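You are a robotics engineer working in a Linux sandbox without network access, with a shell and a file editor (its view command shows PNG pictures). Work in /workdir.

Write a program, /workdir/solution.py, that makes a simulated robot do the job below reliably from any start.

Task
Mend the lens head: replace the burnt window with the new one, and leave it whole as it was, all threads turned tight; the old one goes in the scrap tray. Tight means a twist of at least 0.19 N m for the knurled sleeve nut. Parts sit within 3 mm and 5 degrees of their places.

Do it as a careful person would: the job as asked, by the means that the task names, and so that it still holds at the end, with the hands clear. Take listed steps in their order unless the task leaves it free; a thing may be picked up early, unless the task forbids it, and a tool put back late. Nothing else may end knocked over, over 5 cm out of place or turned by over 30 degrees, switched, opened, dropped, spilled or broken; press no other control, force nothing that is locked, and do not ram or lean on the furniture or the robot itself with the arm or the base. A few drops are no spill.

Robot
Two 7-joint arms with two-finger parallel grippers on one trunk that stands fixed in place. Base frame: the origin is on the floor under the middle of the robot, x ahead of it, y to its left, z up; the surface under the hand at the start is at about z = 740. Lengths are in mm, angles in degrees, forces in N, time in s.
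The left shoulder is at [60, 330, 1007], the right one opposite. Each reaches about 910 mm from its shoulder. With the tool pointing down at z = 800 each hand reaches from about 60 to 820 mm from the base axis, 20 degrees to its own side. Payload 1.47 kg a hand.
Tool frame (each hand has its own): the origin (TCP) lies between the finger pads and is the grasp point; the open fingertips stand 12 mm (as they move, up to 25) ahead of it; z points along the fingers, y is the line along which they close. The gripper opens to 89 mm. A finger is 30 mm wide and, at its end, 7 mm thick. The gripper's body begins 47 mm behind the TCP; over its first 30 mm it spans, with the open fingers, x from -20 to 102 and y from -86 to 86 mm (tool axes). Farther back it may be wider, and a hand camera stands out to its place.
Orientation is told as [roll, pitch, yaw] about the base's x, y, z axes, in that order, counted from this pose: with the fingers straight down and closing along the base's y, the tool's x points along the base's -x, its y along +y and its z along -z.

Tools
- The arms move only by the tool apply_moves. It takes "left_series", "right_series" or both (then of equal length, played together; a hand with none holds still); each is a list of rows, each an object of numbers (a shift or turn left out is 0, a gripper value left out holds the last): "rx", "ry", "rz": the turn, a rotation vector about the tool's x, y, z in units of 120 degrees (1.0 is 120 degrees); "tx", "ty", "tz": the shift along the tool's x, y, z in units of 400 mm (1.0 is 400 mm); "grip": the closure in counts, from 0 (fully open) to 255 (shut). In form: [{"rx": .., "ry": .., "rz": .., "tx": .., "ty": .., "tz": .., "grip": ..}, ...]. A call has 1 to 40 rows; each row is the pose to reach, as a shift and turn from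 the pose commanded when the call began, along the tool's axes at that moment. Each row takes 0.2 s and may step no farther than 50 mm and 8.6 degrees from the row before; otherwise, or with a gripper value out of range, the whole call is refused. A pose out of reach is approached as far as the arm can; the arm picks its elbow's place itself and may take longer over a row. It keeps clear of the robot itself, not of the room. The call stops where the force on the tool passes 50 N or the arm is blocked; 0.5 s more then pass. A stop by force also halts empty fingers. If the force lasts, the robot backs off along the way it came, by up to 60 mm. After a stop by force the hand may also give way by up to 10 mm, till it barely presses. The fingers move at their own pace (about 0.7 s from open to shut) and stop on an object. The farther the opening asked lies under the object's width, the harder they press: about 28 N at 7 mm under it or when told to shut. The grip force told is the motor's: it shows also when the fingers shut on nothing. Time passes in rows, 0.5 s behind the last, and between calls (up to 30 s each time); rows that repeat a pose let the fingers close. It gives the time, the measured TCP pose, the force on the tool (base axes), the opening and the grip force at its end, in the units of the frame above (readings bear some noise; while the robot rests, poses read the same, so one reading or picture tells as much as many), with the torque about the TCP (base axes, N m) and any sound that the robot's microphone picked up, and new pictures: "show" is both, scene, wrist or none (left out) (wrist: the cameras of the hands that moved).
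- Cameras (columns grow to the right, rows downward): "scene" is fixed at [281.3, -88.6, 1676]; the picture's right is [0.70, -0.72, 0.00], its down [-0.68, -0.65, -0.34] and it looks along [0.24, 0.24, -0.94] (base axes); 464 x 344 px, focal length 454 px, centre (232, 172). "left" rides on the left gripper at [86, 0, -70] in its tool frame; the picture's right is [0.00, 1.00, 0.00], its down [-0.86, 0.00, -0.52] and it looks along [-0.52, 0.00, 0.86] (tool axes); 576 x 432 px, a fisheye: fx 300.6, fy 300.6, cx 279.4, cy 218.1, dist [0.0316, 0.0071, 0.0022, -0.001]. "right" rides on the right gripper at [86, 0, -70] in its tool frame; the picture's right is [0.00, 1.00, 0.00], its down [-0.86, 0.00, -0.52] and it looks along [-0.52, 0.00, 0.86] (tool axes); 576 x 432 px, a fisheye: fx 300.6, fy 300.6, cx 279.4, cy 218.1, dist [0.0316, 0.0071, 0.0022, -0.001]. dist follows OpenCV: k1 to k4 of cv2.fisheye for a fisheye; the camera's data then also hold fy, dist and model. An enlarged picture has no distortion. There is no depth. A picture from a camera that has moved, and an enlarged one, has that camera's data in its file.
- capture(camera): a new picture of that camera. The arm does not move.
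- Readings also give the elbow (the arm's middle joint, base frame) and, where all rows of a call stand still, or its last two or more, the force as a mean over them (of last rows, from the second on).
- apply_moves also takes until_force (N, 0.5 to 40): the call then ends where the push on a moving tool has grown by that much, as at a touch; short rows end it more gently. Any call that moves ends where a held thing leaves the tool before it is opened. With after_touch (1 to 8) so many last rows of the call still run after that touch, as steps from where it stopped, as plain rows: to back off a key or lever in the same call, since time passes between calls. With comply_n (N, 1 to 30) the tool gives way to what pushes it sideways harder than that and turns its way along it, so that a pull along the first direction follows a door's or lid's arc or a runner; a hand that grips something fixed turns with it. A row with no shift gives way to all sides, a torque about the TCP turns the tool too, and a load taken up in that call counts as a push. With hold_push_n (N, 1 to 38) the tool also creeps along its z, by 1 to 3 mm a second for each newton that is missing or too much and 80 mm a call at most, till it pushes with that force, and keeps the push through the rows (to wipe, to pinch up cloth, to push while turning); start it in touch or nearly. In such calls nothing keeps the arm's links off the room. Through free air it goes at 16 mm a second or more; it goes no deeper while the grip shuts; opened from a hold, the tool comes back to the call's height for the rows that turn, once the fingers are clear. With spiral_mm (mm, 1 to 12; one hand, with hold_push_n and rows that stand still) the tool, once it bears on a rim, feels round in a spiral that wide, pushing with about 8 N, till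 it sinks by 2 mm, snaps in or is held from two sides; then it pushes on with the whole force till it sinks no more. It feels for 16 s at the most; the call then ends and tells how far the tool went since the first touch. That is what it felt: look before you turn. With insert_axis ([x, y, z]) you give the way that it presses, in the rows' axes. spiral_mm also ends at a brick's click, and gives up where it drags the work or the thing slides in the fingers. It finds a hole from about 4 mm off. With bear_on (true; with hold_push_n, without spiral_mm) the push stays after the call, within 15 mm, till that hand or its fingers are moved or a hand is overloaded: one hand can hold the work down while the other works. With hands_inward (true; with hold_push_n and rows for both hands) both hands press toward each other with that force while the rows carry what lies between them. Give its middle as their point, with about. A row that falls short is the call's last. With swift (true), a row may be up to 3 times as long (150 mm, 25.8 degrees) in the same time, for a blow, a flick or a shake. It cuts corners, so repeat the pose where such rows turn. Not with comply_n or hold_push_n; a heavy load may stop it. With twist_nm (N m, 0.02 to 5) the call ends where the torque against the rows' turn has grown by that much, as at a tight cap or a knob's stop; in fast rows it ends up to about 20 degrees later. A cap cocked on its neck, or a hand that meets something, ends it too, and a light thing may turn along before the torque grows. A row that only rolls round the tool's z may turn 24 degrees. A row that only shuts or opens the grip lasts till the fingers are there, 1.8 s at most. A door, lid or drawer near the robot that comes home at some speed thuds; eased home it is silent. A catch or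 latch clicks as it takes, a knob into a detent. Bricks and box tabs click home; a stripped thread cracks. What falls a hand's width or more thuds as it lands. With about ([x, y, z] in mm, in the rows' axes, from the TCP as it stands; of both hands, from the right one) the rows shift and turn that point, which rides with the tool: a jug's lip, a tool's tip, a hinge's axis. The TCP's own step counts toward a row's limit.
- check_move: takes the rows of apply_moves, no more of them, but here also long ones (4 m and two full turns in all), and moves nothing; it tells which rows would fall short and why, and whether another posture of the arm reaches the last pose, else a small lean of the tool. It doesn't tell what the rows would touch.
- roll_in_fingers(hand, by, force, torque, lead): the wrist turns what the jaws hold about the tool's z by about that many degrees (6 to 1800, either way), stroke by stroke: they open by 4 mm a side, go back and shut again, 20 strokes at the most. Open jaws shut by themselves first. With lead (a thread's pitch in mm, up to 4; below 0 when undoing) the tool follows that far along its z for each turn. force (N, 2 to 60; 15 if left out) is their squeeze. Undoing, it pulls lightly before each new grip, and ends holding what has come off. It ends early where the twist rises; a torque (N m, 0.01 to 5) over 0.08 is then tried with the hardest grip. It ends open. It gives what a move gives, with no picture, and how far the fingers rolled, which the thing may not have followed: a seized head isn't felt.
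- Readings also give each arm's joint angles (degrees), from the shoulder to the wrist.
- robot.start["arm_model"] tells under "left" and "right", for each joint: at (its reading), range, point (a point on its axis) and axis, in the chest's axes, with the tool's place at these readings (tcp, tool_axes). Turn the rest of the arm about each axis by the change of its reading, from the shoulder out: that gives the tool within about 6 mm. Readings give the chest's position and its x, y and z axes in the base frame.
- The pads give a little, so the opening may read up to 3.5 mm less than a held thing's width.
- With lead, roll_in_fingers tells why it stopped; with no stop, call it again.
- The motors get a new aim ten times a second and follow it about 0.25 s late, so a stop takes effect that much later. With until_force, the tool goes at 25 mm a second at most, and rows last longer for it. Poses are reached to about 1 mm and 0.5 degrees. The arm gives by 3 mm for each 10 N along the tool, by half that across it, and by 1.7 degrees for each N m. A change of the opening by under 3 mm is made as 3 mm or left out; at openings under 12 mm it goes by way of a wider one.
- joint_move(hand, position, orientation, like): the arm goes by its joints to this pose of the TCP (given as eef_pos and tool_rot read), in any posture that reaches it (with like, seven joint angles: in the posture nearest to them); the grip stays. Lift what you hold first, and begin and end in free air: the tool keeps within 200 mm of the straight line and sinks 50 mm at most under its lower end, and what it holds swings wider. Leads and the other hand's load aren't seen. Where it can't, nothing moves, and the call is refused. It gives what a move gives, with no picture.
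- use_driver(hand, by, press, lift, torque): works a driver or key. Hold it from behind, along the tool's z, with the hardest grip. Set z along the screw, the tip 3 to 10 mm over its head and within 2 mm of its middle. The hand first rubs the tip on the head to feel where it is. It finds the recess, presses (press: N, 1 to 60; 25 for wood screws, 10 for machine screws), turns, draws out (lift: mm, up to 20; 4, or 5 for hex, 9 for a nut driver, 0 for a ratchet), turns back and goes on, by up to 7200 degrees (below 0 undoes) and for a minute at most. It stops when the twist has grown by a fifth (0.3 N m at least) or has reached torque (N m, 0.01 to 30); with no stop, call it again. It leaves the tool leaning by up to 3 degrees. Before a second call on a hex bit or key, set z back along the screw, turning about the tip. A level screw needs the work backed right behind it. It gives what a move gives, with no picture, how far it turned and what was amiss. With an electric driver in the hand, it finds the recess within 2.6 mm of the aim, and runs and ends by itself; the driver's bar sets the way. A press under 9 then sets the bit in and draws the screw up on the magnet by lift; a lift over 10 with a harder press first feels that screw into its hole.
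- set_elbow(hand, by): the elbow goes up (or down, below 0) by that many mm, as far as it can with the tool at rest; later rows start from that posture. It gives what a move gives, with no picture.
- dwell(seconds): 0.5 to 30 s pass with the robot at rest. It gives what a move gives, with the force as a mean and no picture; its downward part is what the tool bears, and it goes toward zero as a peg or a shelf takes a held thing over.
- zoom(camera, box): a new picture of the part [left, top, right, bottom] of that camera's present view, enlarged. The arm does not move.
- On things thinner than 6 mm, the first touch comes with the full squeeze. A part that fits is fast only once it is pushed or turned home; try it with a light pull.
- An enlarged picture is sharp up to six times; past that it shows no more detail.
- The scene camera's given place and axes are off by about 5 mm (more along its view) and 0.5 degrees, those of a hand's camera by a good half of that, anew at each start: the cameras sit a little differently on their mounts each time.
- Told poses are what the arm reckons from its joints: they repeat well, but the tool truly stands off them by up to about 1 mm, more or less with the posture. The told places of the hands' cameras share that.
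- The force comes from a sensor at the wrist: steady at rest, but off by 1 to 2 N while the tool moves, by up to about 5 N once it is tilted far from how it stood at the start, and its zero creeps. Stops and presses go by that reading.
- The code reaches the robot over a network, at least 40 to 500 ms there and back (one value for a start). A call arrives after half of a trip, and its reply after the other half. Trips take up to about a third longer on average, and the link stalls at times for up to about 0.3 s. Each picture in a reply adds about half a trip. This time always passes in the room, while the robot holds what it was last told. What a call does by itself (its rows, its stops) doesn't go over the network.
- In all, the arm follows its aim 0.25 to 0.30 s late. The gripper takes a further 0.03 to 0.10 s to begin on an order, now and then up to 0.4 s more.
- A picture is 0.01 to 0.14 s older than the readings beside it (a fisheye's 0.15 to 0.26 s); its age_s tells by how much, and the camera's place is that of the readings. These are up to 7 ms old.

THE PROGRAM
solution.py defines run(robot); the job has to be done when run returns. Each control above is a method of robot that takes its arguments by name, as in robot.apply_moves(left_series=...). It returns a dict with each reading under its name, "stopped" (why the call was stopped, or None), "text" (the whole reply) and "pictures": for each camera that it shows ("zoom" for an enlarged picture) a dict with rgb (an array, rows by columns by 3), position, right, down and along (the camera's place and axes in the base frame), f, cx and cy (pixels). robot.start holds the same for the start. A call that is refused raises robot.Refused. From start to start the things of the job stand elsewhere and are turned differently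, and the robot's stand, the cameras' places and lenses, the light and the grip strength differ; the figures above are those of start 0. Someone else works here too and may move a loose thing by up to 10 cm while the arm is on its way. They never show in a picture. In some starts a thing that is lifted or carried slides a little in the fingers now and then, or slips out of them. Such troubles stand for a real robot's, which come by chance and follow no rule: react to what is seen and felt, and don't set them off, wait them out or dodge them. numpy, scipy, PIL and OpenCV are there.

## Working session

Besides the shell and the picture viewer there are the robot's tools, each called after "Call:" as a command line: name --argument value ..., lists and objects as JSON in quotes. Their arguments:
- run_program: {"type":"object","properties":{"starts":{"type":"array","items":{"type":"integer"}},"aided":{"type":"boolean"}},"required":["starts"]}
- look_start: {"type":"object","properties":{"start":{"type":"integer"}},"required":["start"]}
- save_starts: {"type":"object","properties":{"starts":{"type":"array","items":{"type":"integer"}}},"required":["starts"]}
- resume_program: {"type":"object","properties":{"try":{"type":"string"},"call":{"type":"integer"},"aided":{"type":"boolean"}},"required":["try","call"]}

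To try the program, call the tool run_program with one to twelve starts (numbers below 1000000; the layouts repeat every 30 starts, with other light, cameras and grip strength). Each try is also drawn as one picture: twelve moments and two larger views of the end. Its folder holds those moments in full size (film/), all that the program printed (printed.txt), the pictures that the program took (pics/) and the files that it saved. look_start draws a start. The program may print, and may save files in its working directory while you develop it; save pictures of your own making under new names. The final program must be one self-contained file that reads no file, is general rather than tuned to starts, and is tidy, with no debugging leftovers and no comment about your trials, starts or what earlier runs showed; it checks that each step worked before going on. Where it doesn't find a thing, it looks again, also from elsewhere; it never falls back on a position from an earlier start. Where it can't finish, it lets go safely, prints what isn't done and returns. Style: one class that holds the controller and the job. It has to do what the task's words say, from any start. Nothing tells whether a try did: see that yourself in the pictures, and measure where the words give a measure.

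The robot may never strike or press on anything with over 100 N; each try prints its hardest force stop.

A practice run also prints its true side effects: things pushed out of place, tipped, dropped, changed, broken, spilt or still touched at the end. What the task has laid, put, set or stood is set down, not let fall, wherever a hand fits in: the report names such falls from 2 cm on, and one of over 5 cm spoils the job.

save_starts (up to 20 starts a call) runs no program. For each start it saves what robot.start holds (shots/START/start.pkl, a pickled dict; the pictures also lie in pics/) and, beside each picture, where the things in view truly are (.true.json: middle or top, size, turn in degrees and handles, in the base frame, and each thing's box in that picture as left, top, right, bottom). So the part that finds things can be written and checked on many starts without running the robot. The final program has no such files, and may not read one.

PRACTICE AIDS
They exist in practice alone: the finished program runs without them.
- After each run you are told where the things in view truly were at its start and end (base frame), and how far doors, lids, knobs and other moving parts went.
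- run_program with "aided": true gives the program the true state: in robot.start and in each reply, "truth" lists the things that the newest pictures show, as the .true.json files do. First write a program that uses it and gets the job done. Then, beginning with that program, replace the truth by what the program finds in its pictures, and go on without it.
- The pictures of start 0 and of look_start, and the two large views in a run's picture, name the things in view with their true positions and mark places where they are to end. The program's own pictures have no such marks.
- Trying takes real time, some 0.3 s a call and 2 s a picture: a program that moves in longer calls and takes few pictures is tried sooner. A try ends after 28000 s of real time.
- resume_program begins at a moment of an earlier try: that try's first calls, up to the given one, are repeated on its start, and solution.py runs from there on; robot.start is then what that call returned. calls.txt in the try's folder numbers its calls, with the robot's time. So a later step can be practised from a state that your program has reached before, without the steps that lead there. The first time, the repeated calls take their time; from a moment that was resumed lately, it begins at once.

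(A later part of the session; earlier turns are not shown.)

Call:
run_program --starts '[0,1,2,3,4,5,6,7,8,9]' --aided true

```text
start 0: the program ran to its end; ended at 402 s after 318 calls; force stops 0; side effects: none; picture: runs/014_start0/film.png
truly, at the start (base frame, mm): new window middle [574.0, -103.0, 761.0], turned -99.0 degrees; copper nozzle middle [517.0, 30.0, 868.0], turned -90.0 degrees; knurled sleeve nut middle [517.0, 30.0, 840.0], turned -90.0 degrees; scrap tray top [527.0, 275.0, 756.0], turned -90.0 degrees; lens head middle [517.0, 30.0, 791.0], turned -90.0 degrees; teal kit board middle [482.0, 30.0, 746.0], turned -90.0 degrees; scrap tray middle [527.0, 275.0, 766.0], turned -90.0 degrees
truly, at the end (base frame, mm): new window middle [400.0, 16.0, 773.0], turned -90.0 degrees; copper nozzle middle [517.0, 30.0, 868.0], turned -90.0 degrees; knurled sleeve nut middle [517.0, 30.0, 840.0], turned -90.0 degrees; scrap tray top [527.0, 275.0, 756.0], turned -90.0 degrees; scrap tray middle [527.0, 275.0, 766.0], turned -90.0 degrees
Taking stock again: dropped on purpose
Taking stock again: the new window is not where it was
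Taking stock again: the new window is not where it was
Taking stock again: the new window is not where it was
Taking stock again: the new window is not where it was
Taking stock again: the sleeve nut is stuck
Taking stock again: the new window is not where it was
Taking stock again: the new window is not where it was
Taking stock again: the new window is not where it was
Taking stock again: the new window is not where it was
Taking stock again: the new window is not where it was
Taking stock again: the new window is not where it was
Taking stock again: the new window is not where it was
Taking stock again: the new window is not where it was
Taking stock again: the new window is not where it was
Taking stock again: the new window is not where it was
Not done: the burnt window is not in the scrap tray; the new window is not in the head; the sleeve nut is not

start 1: the program ran to its end; ended at 220 s after 202 calls; force stops 0; side effects: none; picture: runs/014_start1/film.png
truly, at the start (base frame, mm): new window middle [482.0, -236.0, 761.0], turned 150.0 degrees; copper nozzle middle [467.0, 30.0, 868.0], turned -90.0 degrees; knurled sleeve nut middle [467.0, 30.0, 840.0], turned -90.0 degrees; scrap tray top [477.0, 275.0, 756.0], turned -90.0 degrees; scrap tray middle [477.0, 275.0, 766.0], turned -90.0 degrees; lens head middle [467.0, 30.0, 791.0], turned -90.0 degrees; teal kit board middle [432.0, 30.0, 746.0], turned -90.0 degrees
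truly, at the end (base frame, mm): new window middle [482.0, -236.0, 761.0], turned 150.0 degrees; air ring middle [467.0, 30.0, 847.0], turned -90.0 degrees; copper nozzle middle [467.0, 30.0, 868.0], turned -90.0 degrees; knurled sleeve nut middle [353.0, 33.0, 777.0], turned -30.0 degrees; burnt window middle [467.0, 30.0, 834.0], turned -90.0 degrees; scrap tray top [477.0, 275.0, 756.0], turned -90.0 degrees; scrap tray middle [477.0, 275.0, 766.0], turned -90.0 degrees; blue t-shirt middle [643.0, -471.0, 786.0], its own corners (two of the hem, then the upper outer ends) [[686.0, -373.0, 742.0], [668.0, -405.0, 741.0], [604.0, -374.0, 771.0], [618.0, -375.0, 744.0]], the middle of its top edge [622.0, -529.0, 819.0], 12% lying open
Taking stock again: dropped on purpose
Taking stock again: the sleeve nut is not where it was
Taking stock again: the right hand finds no way to take the sleeve nut
Not done: the burnt window is not in the scrap tray; the new window is not in the head; the head is not whole;

start 2: the program ran to its end; ended at 459 s after 322 calls; force stops 0; side effects: none; picture: runs/014_start2/film.png
truly, at the start (base frame, mm): new window middle [523.0, -318.0, 761.0], turned 60.0 degrees; copper nozzle middle [467.0, -70.0, 868.0], turned -90.0 degrees; knurled sleeve nut middle [467.0, -70.0, 840.0], turned -90.0 degrees; scrap tray top [477.0, 175.0, 756.0], turned -90.0 degrees; lens head middle [467.0, -70.0, 791.0], turned -90.0 degrees; scrap tray middle [477.0, 175.0, 766.0], turned -90.0 degrees; teal kit board middle [432.0, -70.0, 746.0], turned -90.0 degrees; lens head leaflet middle [715.0, -119.0, 873.0], turned -80.0 degrees
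truly, at the end (base frame, mm): new window middle [523.0, -318.0, 761.0], turned 60.0 degrees; air ring middle [357.0, 38.0, 772.0], turned -105.0 degrees; copper nozzle middle [301.0, -196.0, 755.0], turned -145.0 degrees; knurled sleeve nut middle [356.0, -68.0, 777.0], turned -57.0 degrees; burnt window middle [466.0, -70.0, 834.0], turned -89.0 degrees; scrap tray top [477.0, 175.0, 756.0], turned -90.0 degrees; scrap tray middle [477.0, 175.0, 766.0], turned -90.0 degrees; lens head middle [467.0, -70.0, 791.0], turned -90.0 degrees
Taking stock again: dropped on purpose
Taking stock again: dropped on purpose
Taking stock again: the right hand does not reach its pose
Taking stock again: the left hand finds no way to take the copper nozzle
Taking stock again: the left hand finds no way to take the copper nozzle
Taking stock again: the left hand finds no way to take the copper nozzle
Taking stock again: the left hand finds no way to take the copper nozzle
Taking stock again: the left hand finds no way to take the copper nozzle
Taking stock again: the left hand finds no way to take the copper nozzle
Taking stock again: the left hand finds no way to take the copper nozzle
Taking stock again: the left hand finds no way to take the copper nozzle
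Taking stock again: the left hand finds no way to take the copper nozzle
Taking stock again: the left hand finds no way to take the copper nozzle
Taking stock again: the left hand finds no way to take the copper nozzle
Taking stock again: the left hand finds no way to take the copper nozzle
Taking stock again: the left hand finds no way to take the copper nozzle
Not done: the burnt window is not in the scrap tray; the new window is not in the head; the head is not whole;

start 3: the program ran to its end; ended at 375 s after 334 calls; force stops 0; side effects: none; picture: runs/014_start3/film.png
truly, at the start (base frame, mm): new window middle [382.0, -245.0, 761.0], turned 125.0 degrees; copper nozzle middle [417.0, 30.0, 868.0], turned -90.0 degrees; knurled sleeve nut middle [417.0, 30.0, 840.0], turned -90.0 degrees; scrap tray top [427.0, 275.0, 756.0], turned -90.0 degrees; lens head middle [417.0, 30.0, 791.0], turned -90.0 degrees; teal kit board middle [382.0, 30.0, 746.0], turned -90.0 degrees; scrap tray middle [427.0, 275.0, 766.0], turned -90.0 degrees; lens head leaflet middle [713.0, 37.0, 873.0], turned -73.0 degrees; blue t-shirt middle [593.0, -471.0, 786.0], its own corners (two of the hem, then the upper outer ends) [[636.0, -373.0, 742.0], [618.0, -405.0, 741.0], [554.0, -374.0, 771.0], [568.0, -375.0, 744.0]], the middle of its top edge [572.0, -529.0, 819.0], 12% lying open
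truly, at the end (base frame, mm): new window middle [382.0, -245.0, 761.0], turned 125.0 degrees; air ring middle [416.0, 31.0, 847.0], turned -90.0 degrees; copper nozzle middle [417.0, 31.0, 868.0], turned -90.0 degrees; knurled sleeve nut middle [428.0, 34.0, 875.0], turned -76.0 degrees; burnt window middle [416.0, 31.0, 834.0], turned -91.0 degrees; scrap tray top [427.0, 275.0, 756.0], turned -90.0 degrees; scrap tray middle [427.0, 275.0, 766.0], turned -90.0 degrees; blue t-shirt middle [593.0, -471.0, 786.0], its own corners (two of the hem, then the upper outer ends) [[636.0, -373.0, 742.0], [618.0, -405.0, 741.0], [554.0, -374.0, 771.0], [568.0, -375.0, 744.0]], the middle of its top edge [572.0, -529.0, 819.0], 12% lying open
Taking stock again: dropped on purpose
Taking stock again: what sits on the head is not to be made out
Taking stock again: what sits on the head is not to be made out
Taking stock again: what sits on the head is not to be made out
Taking stock again: what sits on the head is not to be made out
Taking stock again: the right hand finds no way to take the sleeve nut
Taking stock again: the burnt window is not where it was
Taking stock again: what sits on the head is not to be made out
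Taking stock again: what sits on the head is not to be made out
Taking stock again: what sits on the head is not to be made out
Taking stock again: what sits on the head is not to be made out
Taking stock again: what sits on the head is not to be made out
Taking stock again: what sits on the head is not to be made out
Taking stock again: what sits on the head is not to be made out
Taking stock again: what sits on the head is not to be made out
Taking stock again: the lens head is not to be seen
Not done: the burnt window is not in the scrap tray; the new window is not in the head; the head is not whole;

start 4: the program ran to its end; ended at 361 s after 314 calls; force stops 0; side effects: none; picture: runs/014_start4/film.png
truly, at the start (base frame, mm): new window middle [412.0, -224.0, 761.0], turned 103.0 degrees; copper nozzle middle [467.0, 30.0, 868.0], turned -90.0 degrees; knurled sleeve nut middle [467.0, 30.0, 840.0], turned -90.0 degrees; scrap tray top [477.0, 275.0, 756.0], turned -90.0 degrees; lens head middle [467.0, 30.0, 791.0], turned -90.0 degrees; teal kit board middle [432.0, 30.0, 746.0], turned -90.0 degrees; scrap tray middle [477.0, 275.0, 766.0], turned -90.0 degrees
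truly, at the end (base frame, mm): new window middle [353.0, 31.0, 773.0], turned -75.0 degrees; copper nozzle middle [467.0, 30.0, 868.0], turned -90.0 degrees; knurled sleeve nut middle [467.0, 30.0, 840.0], turned -90.0 degrees; scrap tray top [477.0, 275.0, 756.0], turned -90.0 degrees; scrap tray middle [477.0, 275.0, 766.0], turned -90.0 degrees; blue t-shirt middle [643.0, -471.0, 786.0], its own corners (two of the hem, then the upper outer ends) [[686.0, -373.0, 742.0], [668.0, -405.0, 741.0], [604.0, -374.0, 771.0], [618.0, -375.0, 744.0]], the middle of its top edge [622.0, -529.0, 819.0], 12% lying open
Taking stock again: dropped on purpose
Taking stock again: the new window is not where it was
Taking stock again: the new window is not where it was
Taking stock again: the new window is not where it was
Taking stock again: the new window is not where it was
Taking stock again: the new window is not where it was
Taking stock again: the new window is not where it was
Taking stock again: the new window is not where it was
Taking stock again: the new window is not where it was
Taking stock again: the new window is not where it was
Taking stock again: the new window is not where it was
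Taking stock again: the new window is not where it was
Taking stock again: the new window is not where it was
Taking stock again: the new window is not where it was
Taking stock again: the new window is not where it was
Taking stock again: the new window is not where it was
Not done: the burnt window is not in the scrap tray; the new window is not in the head; the sleeve nut is not

start 5: the program ran to its end; ended at 647 s after 448 calls; force stops 0; side effects: none; picture: runs/014_start5/film.png
truly, at the start (base frame, mm): new window middle [373.0, -126.0, 761.0], turned -142.0 degrees; copper nozzle middle [417.0, 30.0, 868.0], turned -90.0 degrees; knurled sleeve nut middle [417.0, 30.0, 840.0], turned -90.0 degrees; scrap tray top [427.0, 275.0, 756.0], turned -90.0 degrees; lens head middle [417.0, 30.0, 791.0], turned -90.0 degrees; teal kit board middle [382.0, 30.0, 746.0], turned -90.0 degrees; scrap tray middle [427.0, 275.0, 766.0], turned -90.0 degrees; lens head leaflet middle [654.0, 32.0, 873.0], turned -100.0 degrees
truly, at the end (base frame, mm): new window middle [373.0, -126.0, 761.0], turned -142.0 degrees; air ring middle [509.0, -139.0, 756.0], turned -96.0 degrees; copper nozzle middle [301.0, -69.0, 770.0], turned -165.0 degrees; knurled sleeve nut middle [302.0, 30.0, 777.0], turned -74.0 degrees; burnt window middle [416.0, 30.0, 834.0], turned -90.0 degrees; scrap tray top [427.0, 275.0, 756.0], turned -90.0 degrees; scrap tray middle [427.0, 275.0, 766.0], turned -90.0 degrees; blue t-shirt middle [593.0, -471.0, 786.0], its own corners (two of the hem, then the upper outer ends) [[636.0, -373.0, 742.0], [618.0, -405.0, 741.0], [554.0, -374.0, 771.0], [568.0, -375.0, 744.0]], the middle of its top edge [572.0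, -529.0, 819.0], 12% lying open
Taking stock again: the right hand was stopped: stopped in row 7 (right hand): the held thing left the tool; t
Taking stock again: dropped on purpose
Taking stock again: the right hand was stopped: stopped in row 3 (right hand): the held thing left the tool; t
Taking stock again: the air ring is out of reach
Taking stock again: the air ring is out of reach
Taking stock again: the air ring is not where it was
Taking stock again: the right hand finds no way to take the air ring
Not done: the burnt window is not in the scrap tray; the new window is not in the head; the head is not whole;

start 6: the program ran to its end; ended at 1915 s after 1178 calls; force stops 0; side effects: lh nut on the floor; picture: runs/014_start6/film.png
truly, at the start (base frame, mm): new window middle [641.0, -246.0, 761.0], turned 45.0 degrees; copper nozzle middle [567.0, -20.0, 868.0], turned -90.0 degrees; knurled sleeve nut middle [567.0, -20.0, 840.0], turned -90.0 degrees; scrap tray top [577.0, 225.0, 756.0], turned -90.0 degrees; scrap tray middle [577.0, 225.0, 766.0], turned -90.0 degrees; lens head middle [567.0, -20.0, 791.0], turned -90.0 degrees; teal kit board middle [532.0, -20.0, 746.0], turned -90.0 degrees
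truly, at the end (base frame, mm): new window middle [641.0, -246.0, 761.0], turned 45.0 degrees; air ring middle [567.0, -21.0, 847.0], turned -92.0 degrees; copper nozzle middle [567.0, -21.0, 868.0], turned -92.0 degrees; knurled sleeve nut middle [292.0, 98.0, 27.0], turned 116.0 degrees; burnt window middle [567.0, -21.0, 834.0], turned -90.0 degrees; scrap tray top [577.0, 225.0, 756.0], turned -90.0 degrees; scrap tray middle [577.0, 225.0, 766.0], turned -90.0 degrees
Taking stock again: dropped on purpose
Taking stock again: dropped on purpose
Taking stock again: missing ['nut']
Taking stock again: missing ['nut']
Taking stock again: missing ['nut']
Taking stock again: missing ['nut']
Taking stock again: missing ['nut']
Taking stock again: missing ['nut']
Taking stock again: missing ['nut']
Taking stock again: missing ['nut']
Taking stock again: missing ['nut']
Taking stock again: missing ['nut']
Taking stock again: missing ['nut']
Taking stock again: missing ['nut']
Taking stock again: missing ['nut']
Taking stock again: missing ['nut']
Not done: the burnt window is not in the scrap tray; the new window is not in the head; the head is not whole;

start 7: the program ran to its end; ended at 546 s after 299 calls; force stops 0; side effects: none; picture: runs/014_start7/film.png
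truly, at the start (base frame, mm): new window middle [530.0, -222.0, 761.0], turned -99.0 degrees; copper nozzle middle [517.0, -120.0, 868.0], turned -90.0 degrees; knurled sleeve nut middle [517.0, -120.0, 840.0], turned -90.0 degrees; scrap tray top [527.0, 125.0, 756.0], turned -90.0 degrees; scrap tray middle [527.0, 125.0, 766.0], turned -90.0 degrees; lens head middle [517.0, -120.0, 791.0], turned -90.0 degrees; teal kit board middle [482.0, -120.0, 746.0], turned -90.0 degrees
truly, at the end (base frame, mm): new window middle [530.0, -222.0, 761.0], turned -99.0 degrees; air ring middle [408.0, -22.0, 761.0], turned -121.0 degrees; copper nozzle middle [408.0, -22.0, 782.0], turned -121.0 degrees; knurled sleeve nut middle [399.0, -122.0, 777.0], turned -45.0 degrees; burnt window middle [417.0, -316.0, 761.0], turned -14.0 degrees; scrap tray top [527.0, 125.0, 756.0], turned -90.0 degrees; lens head middle [517.0, -120.0, 791.0], turned -90.0 degrees; teal kit board middle [482.0, -120.0, 746.0], turned -90.0 degrees; scrap tray middle [527.0, 125.0, 766.0], turned -90.0 degrees
Taking stock again: dropped on purpose
Taking stock again: dropped on purpose
Taking stock again: the right hand was stopped: stopped in row 5 (right hand): the held thing left the tool; t
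Taking stock again: the right hand finds no way to take the burnt window
Not done: the burnt window is not in the scrap tray; the new window is not in the head; the head is not whole;

start 8: the program ran to its end; ended at 305 s after 200 calls; force stops 0; side effects: lh air on the floor; picture: runs/014_start8/film.png
truly, at the start (base frame, mm): new window middle [468.0, -295.0, 761.0], turned 48.0 degrees; copper nozzle middle [517.0, -70.0, 868.0], turned -90.0 degrees; knurled sleeve nut middle [517.0, -70.0, 840.0], turned -90.0 degrees; scrap tray top [527.0, 175.0, 756.0], turned -90.0 degrees; scrap tray middle [527.0, 175.0, 766.0], turned -90.0 degrees; lens head middle [517.0, -70.0, 791.0], turned -90.0 degrees; teal kit board middle [482.0, -70.0, 746.0], turned -90.0 degrees
truly, at the end (base frame, mm): new window middle [468.0, -295.0, 761.0], turned 48.0 degrees; copper nozzle middle [401.0, -173.0, 770.0], turned 0.0 degrees; knurled sleeve nut middle [399.0, -68.0, 777.0], turned -45.0 degrees; burnt window middle [517.0, -71.0, 834.0], turned -90.0 degrees; scrap tray top [527.0, 175.0, 756.0], turned -90.0 degrees; scrap tray middle [527.0, 175.0, 766.0], turned -90.0 degrees
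Taking stock again: dropped on purpose
Taking stock again: dropped on purpose
Taking stock again: missing ['ring']
Not done: the burnt window is not in the scrap tray; the new window is not in the head; the head is not whole;

start 9: the program ran to its end; ended at 858 s after 618 calls; force stops 0; side effects: none; picture: runs/014_start9/film.png
truly, at the start (base frame, mm): new window middle [508.0, -240.0, 761.0], turned -125.0 degrees; copper nozzle middle [567.0, -20.0, 868.0], turned -90.0 degrees; knurled sleeve nut middle [567.0, -20.0, 840.0], turned -90.0 degrees; scrap tray top [577.0, 225.0, 756.0], turned -90.0 degrees; scrap tray middle [577.0, 225.0, 766.0], turned -90.0 degrees; lens head middle [567.0, -20.0, 791.0], turned -90.0 degrees; teal kit board middle [532.0, -20.0, 746.0], turned -90.0 degrees
truly, at the end (base frame, mm): new window middle [447.0, -49.0, 761.0], turned -138.0 degrees; copper nozzle middle [567.0, -20.0, 868.0], turned -90.0 degrees; knurled sleeve nut middle [567.0, -20.0, 840.0], turned -90.0 degrees; scrap tray top [577.0, 225.0, 756.0], turned -90.0 degrees; scrap tray middle [577.0, 225.0, 766.0], turned -90.0 degrees
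Taking stock again: dropped on purpose
Taking stock again: dropped on purpose
Taking stock again: the right hand does not reach its pose
Taking stock again: the new window is not in the fingers as it was
Taking stock again: the left hand finds no way to take the new window
Taking stock again: the new window is not where it was
Taking stock again: the left hand finds no way to take the new window
Taking stock again: the right hand finds no way to take the new window
Taking stock again: the right hand finds no way to take the new window
Taking stock again: the new window is not where it was
Taking stock again: the right hand finds no way to take the new window
Taking stock again: the right hand finds no way to take the new window
Taking stock again: the new window is not in the fingers as it was
Taking stock again: the new window is not in the fingers as it was
Taking stock again: the right hand finds no way to take the new window
Taking stock again: the right hand finds no way to take the new window
Not done: the burnt window is not in the scrap tray; the new window is not in the head; the sleeve nut is not
```

```bash
cd /workdir; ls; ls dev runs | head -150; wc dev/mender.py; cat dev/build.sh dev/scen.py
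```

```text
dev
pics
runs
shots
solution.py
start0
dev:
aided.py
base.py
build.sh
core0.py
ed.py
hough.py
mender.py
mender_v1.py
mont.py
o2.py
off.py
old_aided_solution.py
refine.py
refine2.py
scen.py
show.py
t1.py
t2.py
t3.py
t4.py
t5.py
t6.py
t7.py
tight.sh
vis.py
wrap.py

runs:
002_start1
003_start9
004_start1
005_start1
006_start1
007_start1
008_start1
009_start2
009_start3
009_start6
010_start0
010_start1
010_start30
010_start31
010_start32
010_start33
010_start34
010_start4
010_start5
010_start7
010_start8
010_start9
011_start1
012_start1
012_start2
012_start7
013_start0
013_start1
013_start2
013_start3
013_start30
013_start35
013_start37
013_start4
013_start5
013_start6
013_start8
013_start9
014_start0
014_start1
014_start2
014_start3
014_start4
014_start5
014_start6
014_start7
014_start8
014_start9
 1257  7722 66918 dev/mender.py
#!/bin/bash
# build.sh [scenario file]
cd /workdir/dev; python - "$@" <<'PY'
import sys,ast
w=open('wrap.py').read()
if len(sys.argv)>1: w=w.replace('#SCENARIO',open(sys.argv[1]).read())
s=open('mender.py').read()+w; ast.parse(s); open('../solution.py','w').write(s)
PY
import os, re
def hooks(m):
    k = re.search(r'start(\d+)', os.getcwd()); n = int(k[1]) if k else int(abs(m.readings['right_eef_pos'][0]) * 10)
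    rng = np.random.default_rng(n); plan = list(PLANS[n % 30 % 10 + (10 if n >= 300 else 0)]); _log('SCENARIO', os.getcwd(), n, plan)
    normal = m.next_step
    def next_step():
        if m.askew: return normal()
        for parts, b in m.loose.items():
            if b.axis[2] < 0.98: m.put_by(b); return True
        missing = [p for p in NAME if p not in m.stack and not m.place_of(p)]
        if missing: raise RuntimeError('missing %s' % missing)
        if not plan: return False
        part, where, tilt, height = plan[0]
        body = m.place_of(part)
        if not body:
            if part == 'burnt' and m.stack[-1] == 'burnt': body = m.seated(('burnt',))
            else: return normal()
        plan.pop(0); _log('DROP', part, where, tilt, height)
        m.pick('right', body)
        if where == 'head':
            R = m.home('right'); a = rng.uniform(0, 6.3)
            place = np.r_[m.head[:2] + tilt * np.array([np.cos(a), np.sin(a)]), m.hull(m.body(m.stack, m.head))[:, 2].max() + height]
        else:
            place, _ = m.free_place('right', 0); place = place + UP * height; R = attitude(rng.uniform(-150, -60), tilt)
        m.travel('right', m.resting('right', place, R), R)
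        m.play('right', [{'grip': 20}]); m.load = None
        m.move('right', m.pose('right')[0] + UP * 30)
        raise RuntimeError('dropped on purpose')
    m.next_step = next_step
PLANS = {
 0: [('new', 'board', 70, 30), ('new', 'board', 50, 90), ('new', 'board', 80, 90)],
 1: [('nut', 'board', 55, 30), ('nut', 'board', 20, 100)],
 2: [('nozzle', 'board', 25, 80), ('nozzle', 'board', 60, 30)],
 3: [('nut', 'head', 12, 12), ('nut', 'board', 75, 60)],
 4: [('new', 'board', 85, 15), ('new', 'board', 85, 60), ('new', 'head', 14, 15)],
 5: [('nozzle', 'head', 8, 20), ('nozzle', 'board', 70, 60)],
 6: [('nut', 'board', 60, 20), ('nut', 'head', 20, 20)],
 7: [('burnt', 'head', 9, 15), ('burnt', 'board', 80, 40)],
 8: [('nozzle', 'board', 5, 110), ('ring', 'board', 80, 40)],
 9: [('new', 'head', 20, 20), ('new', 'board', 75, 120), ('new', 'board', 40, 40)],
}
```

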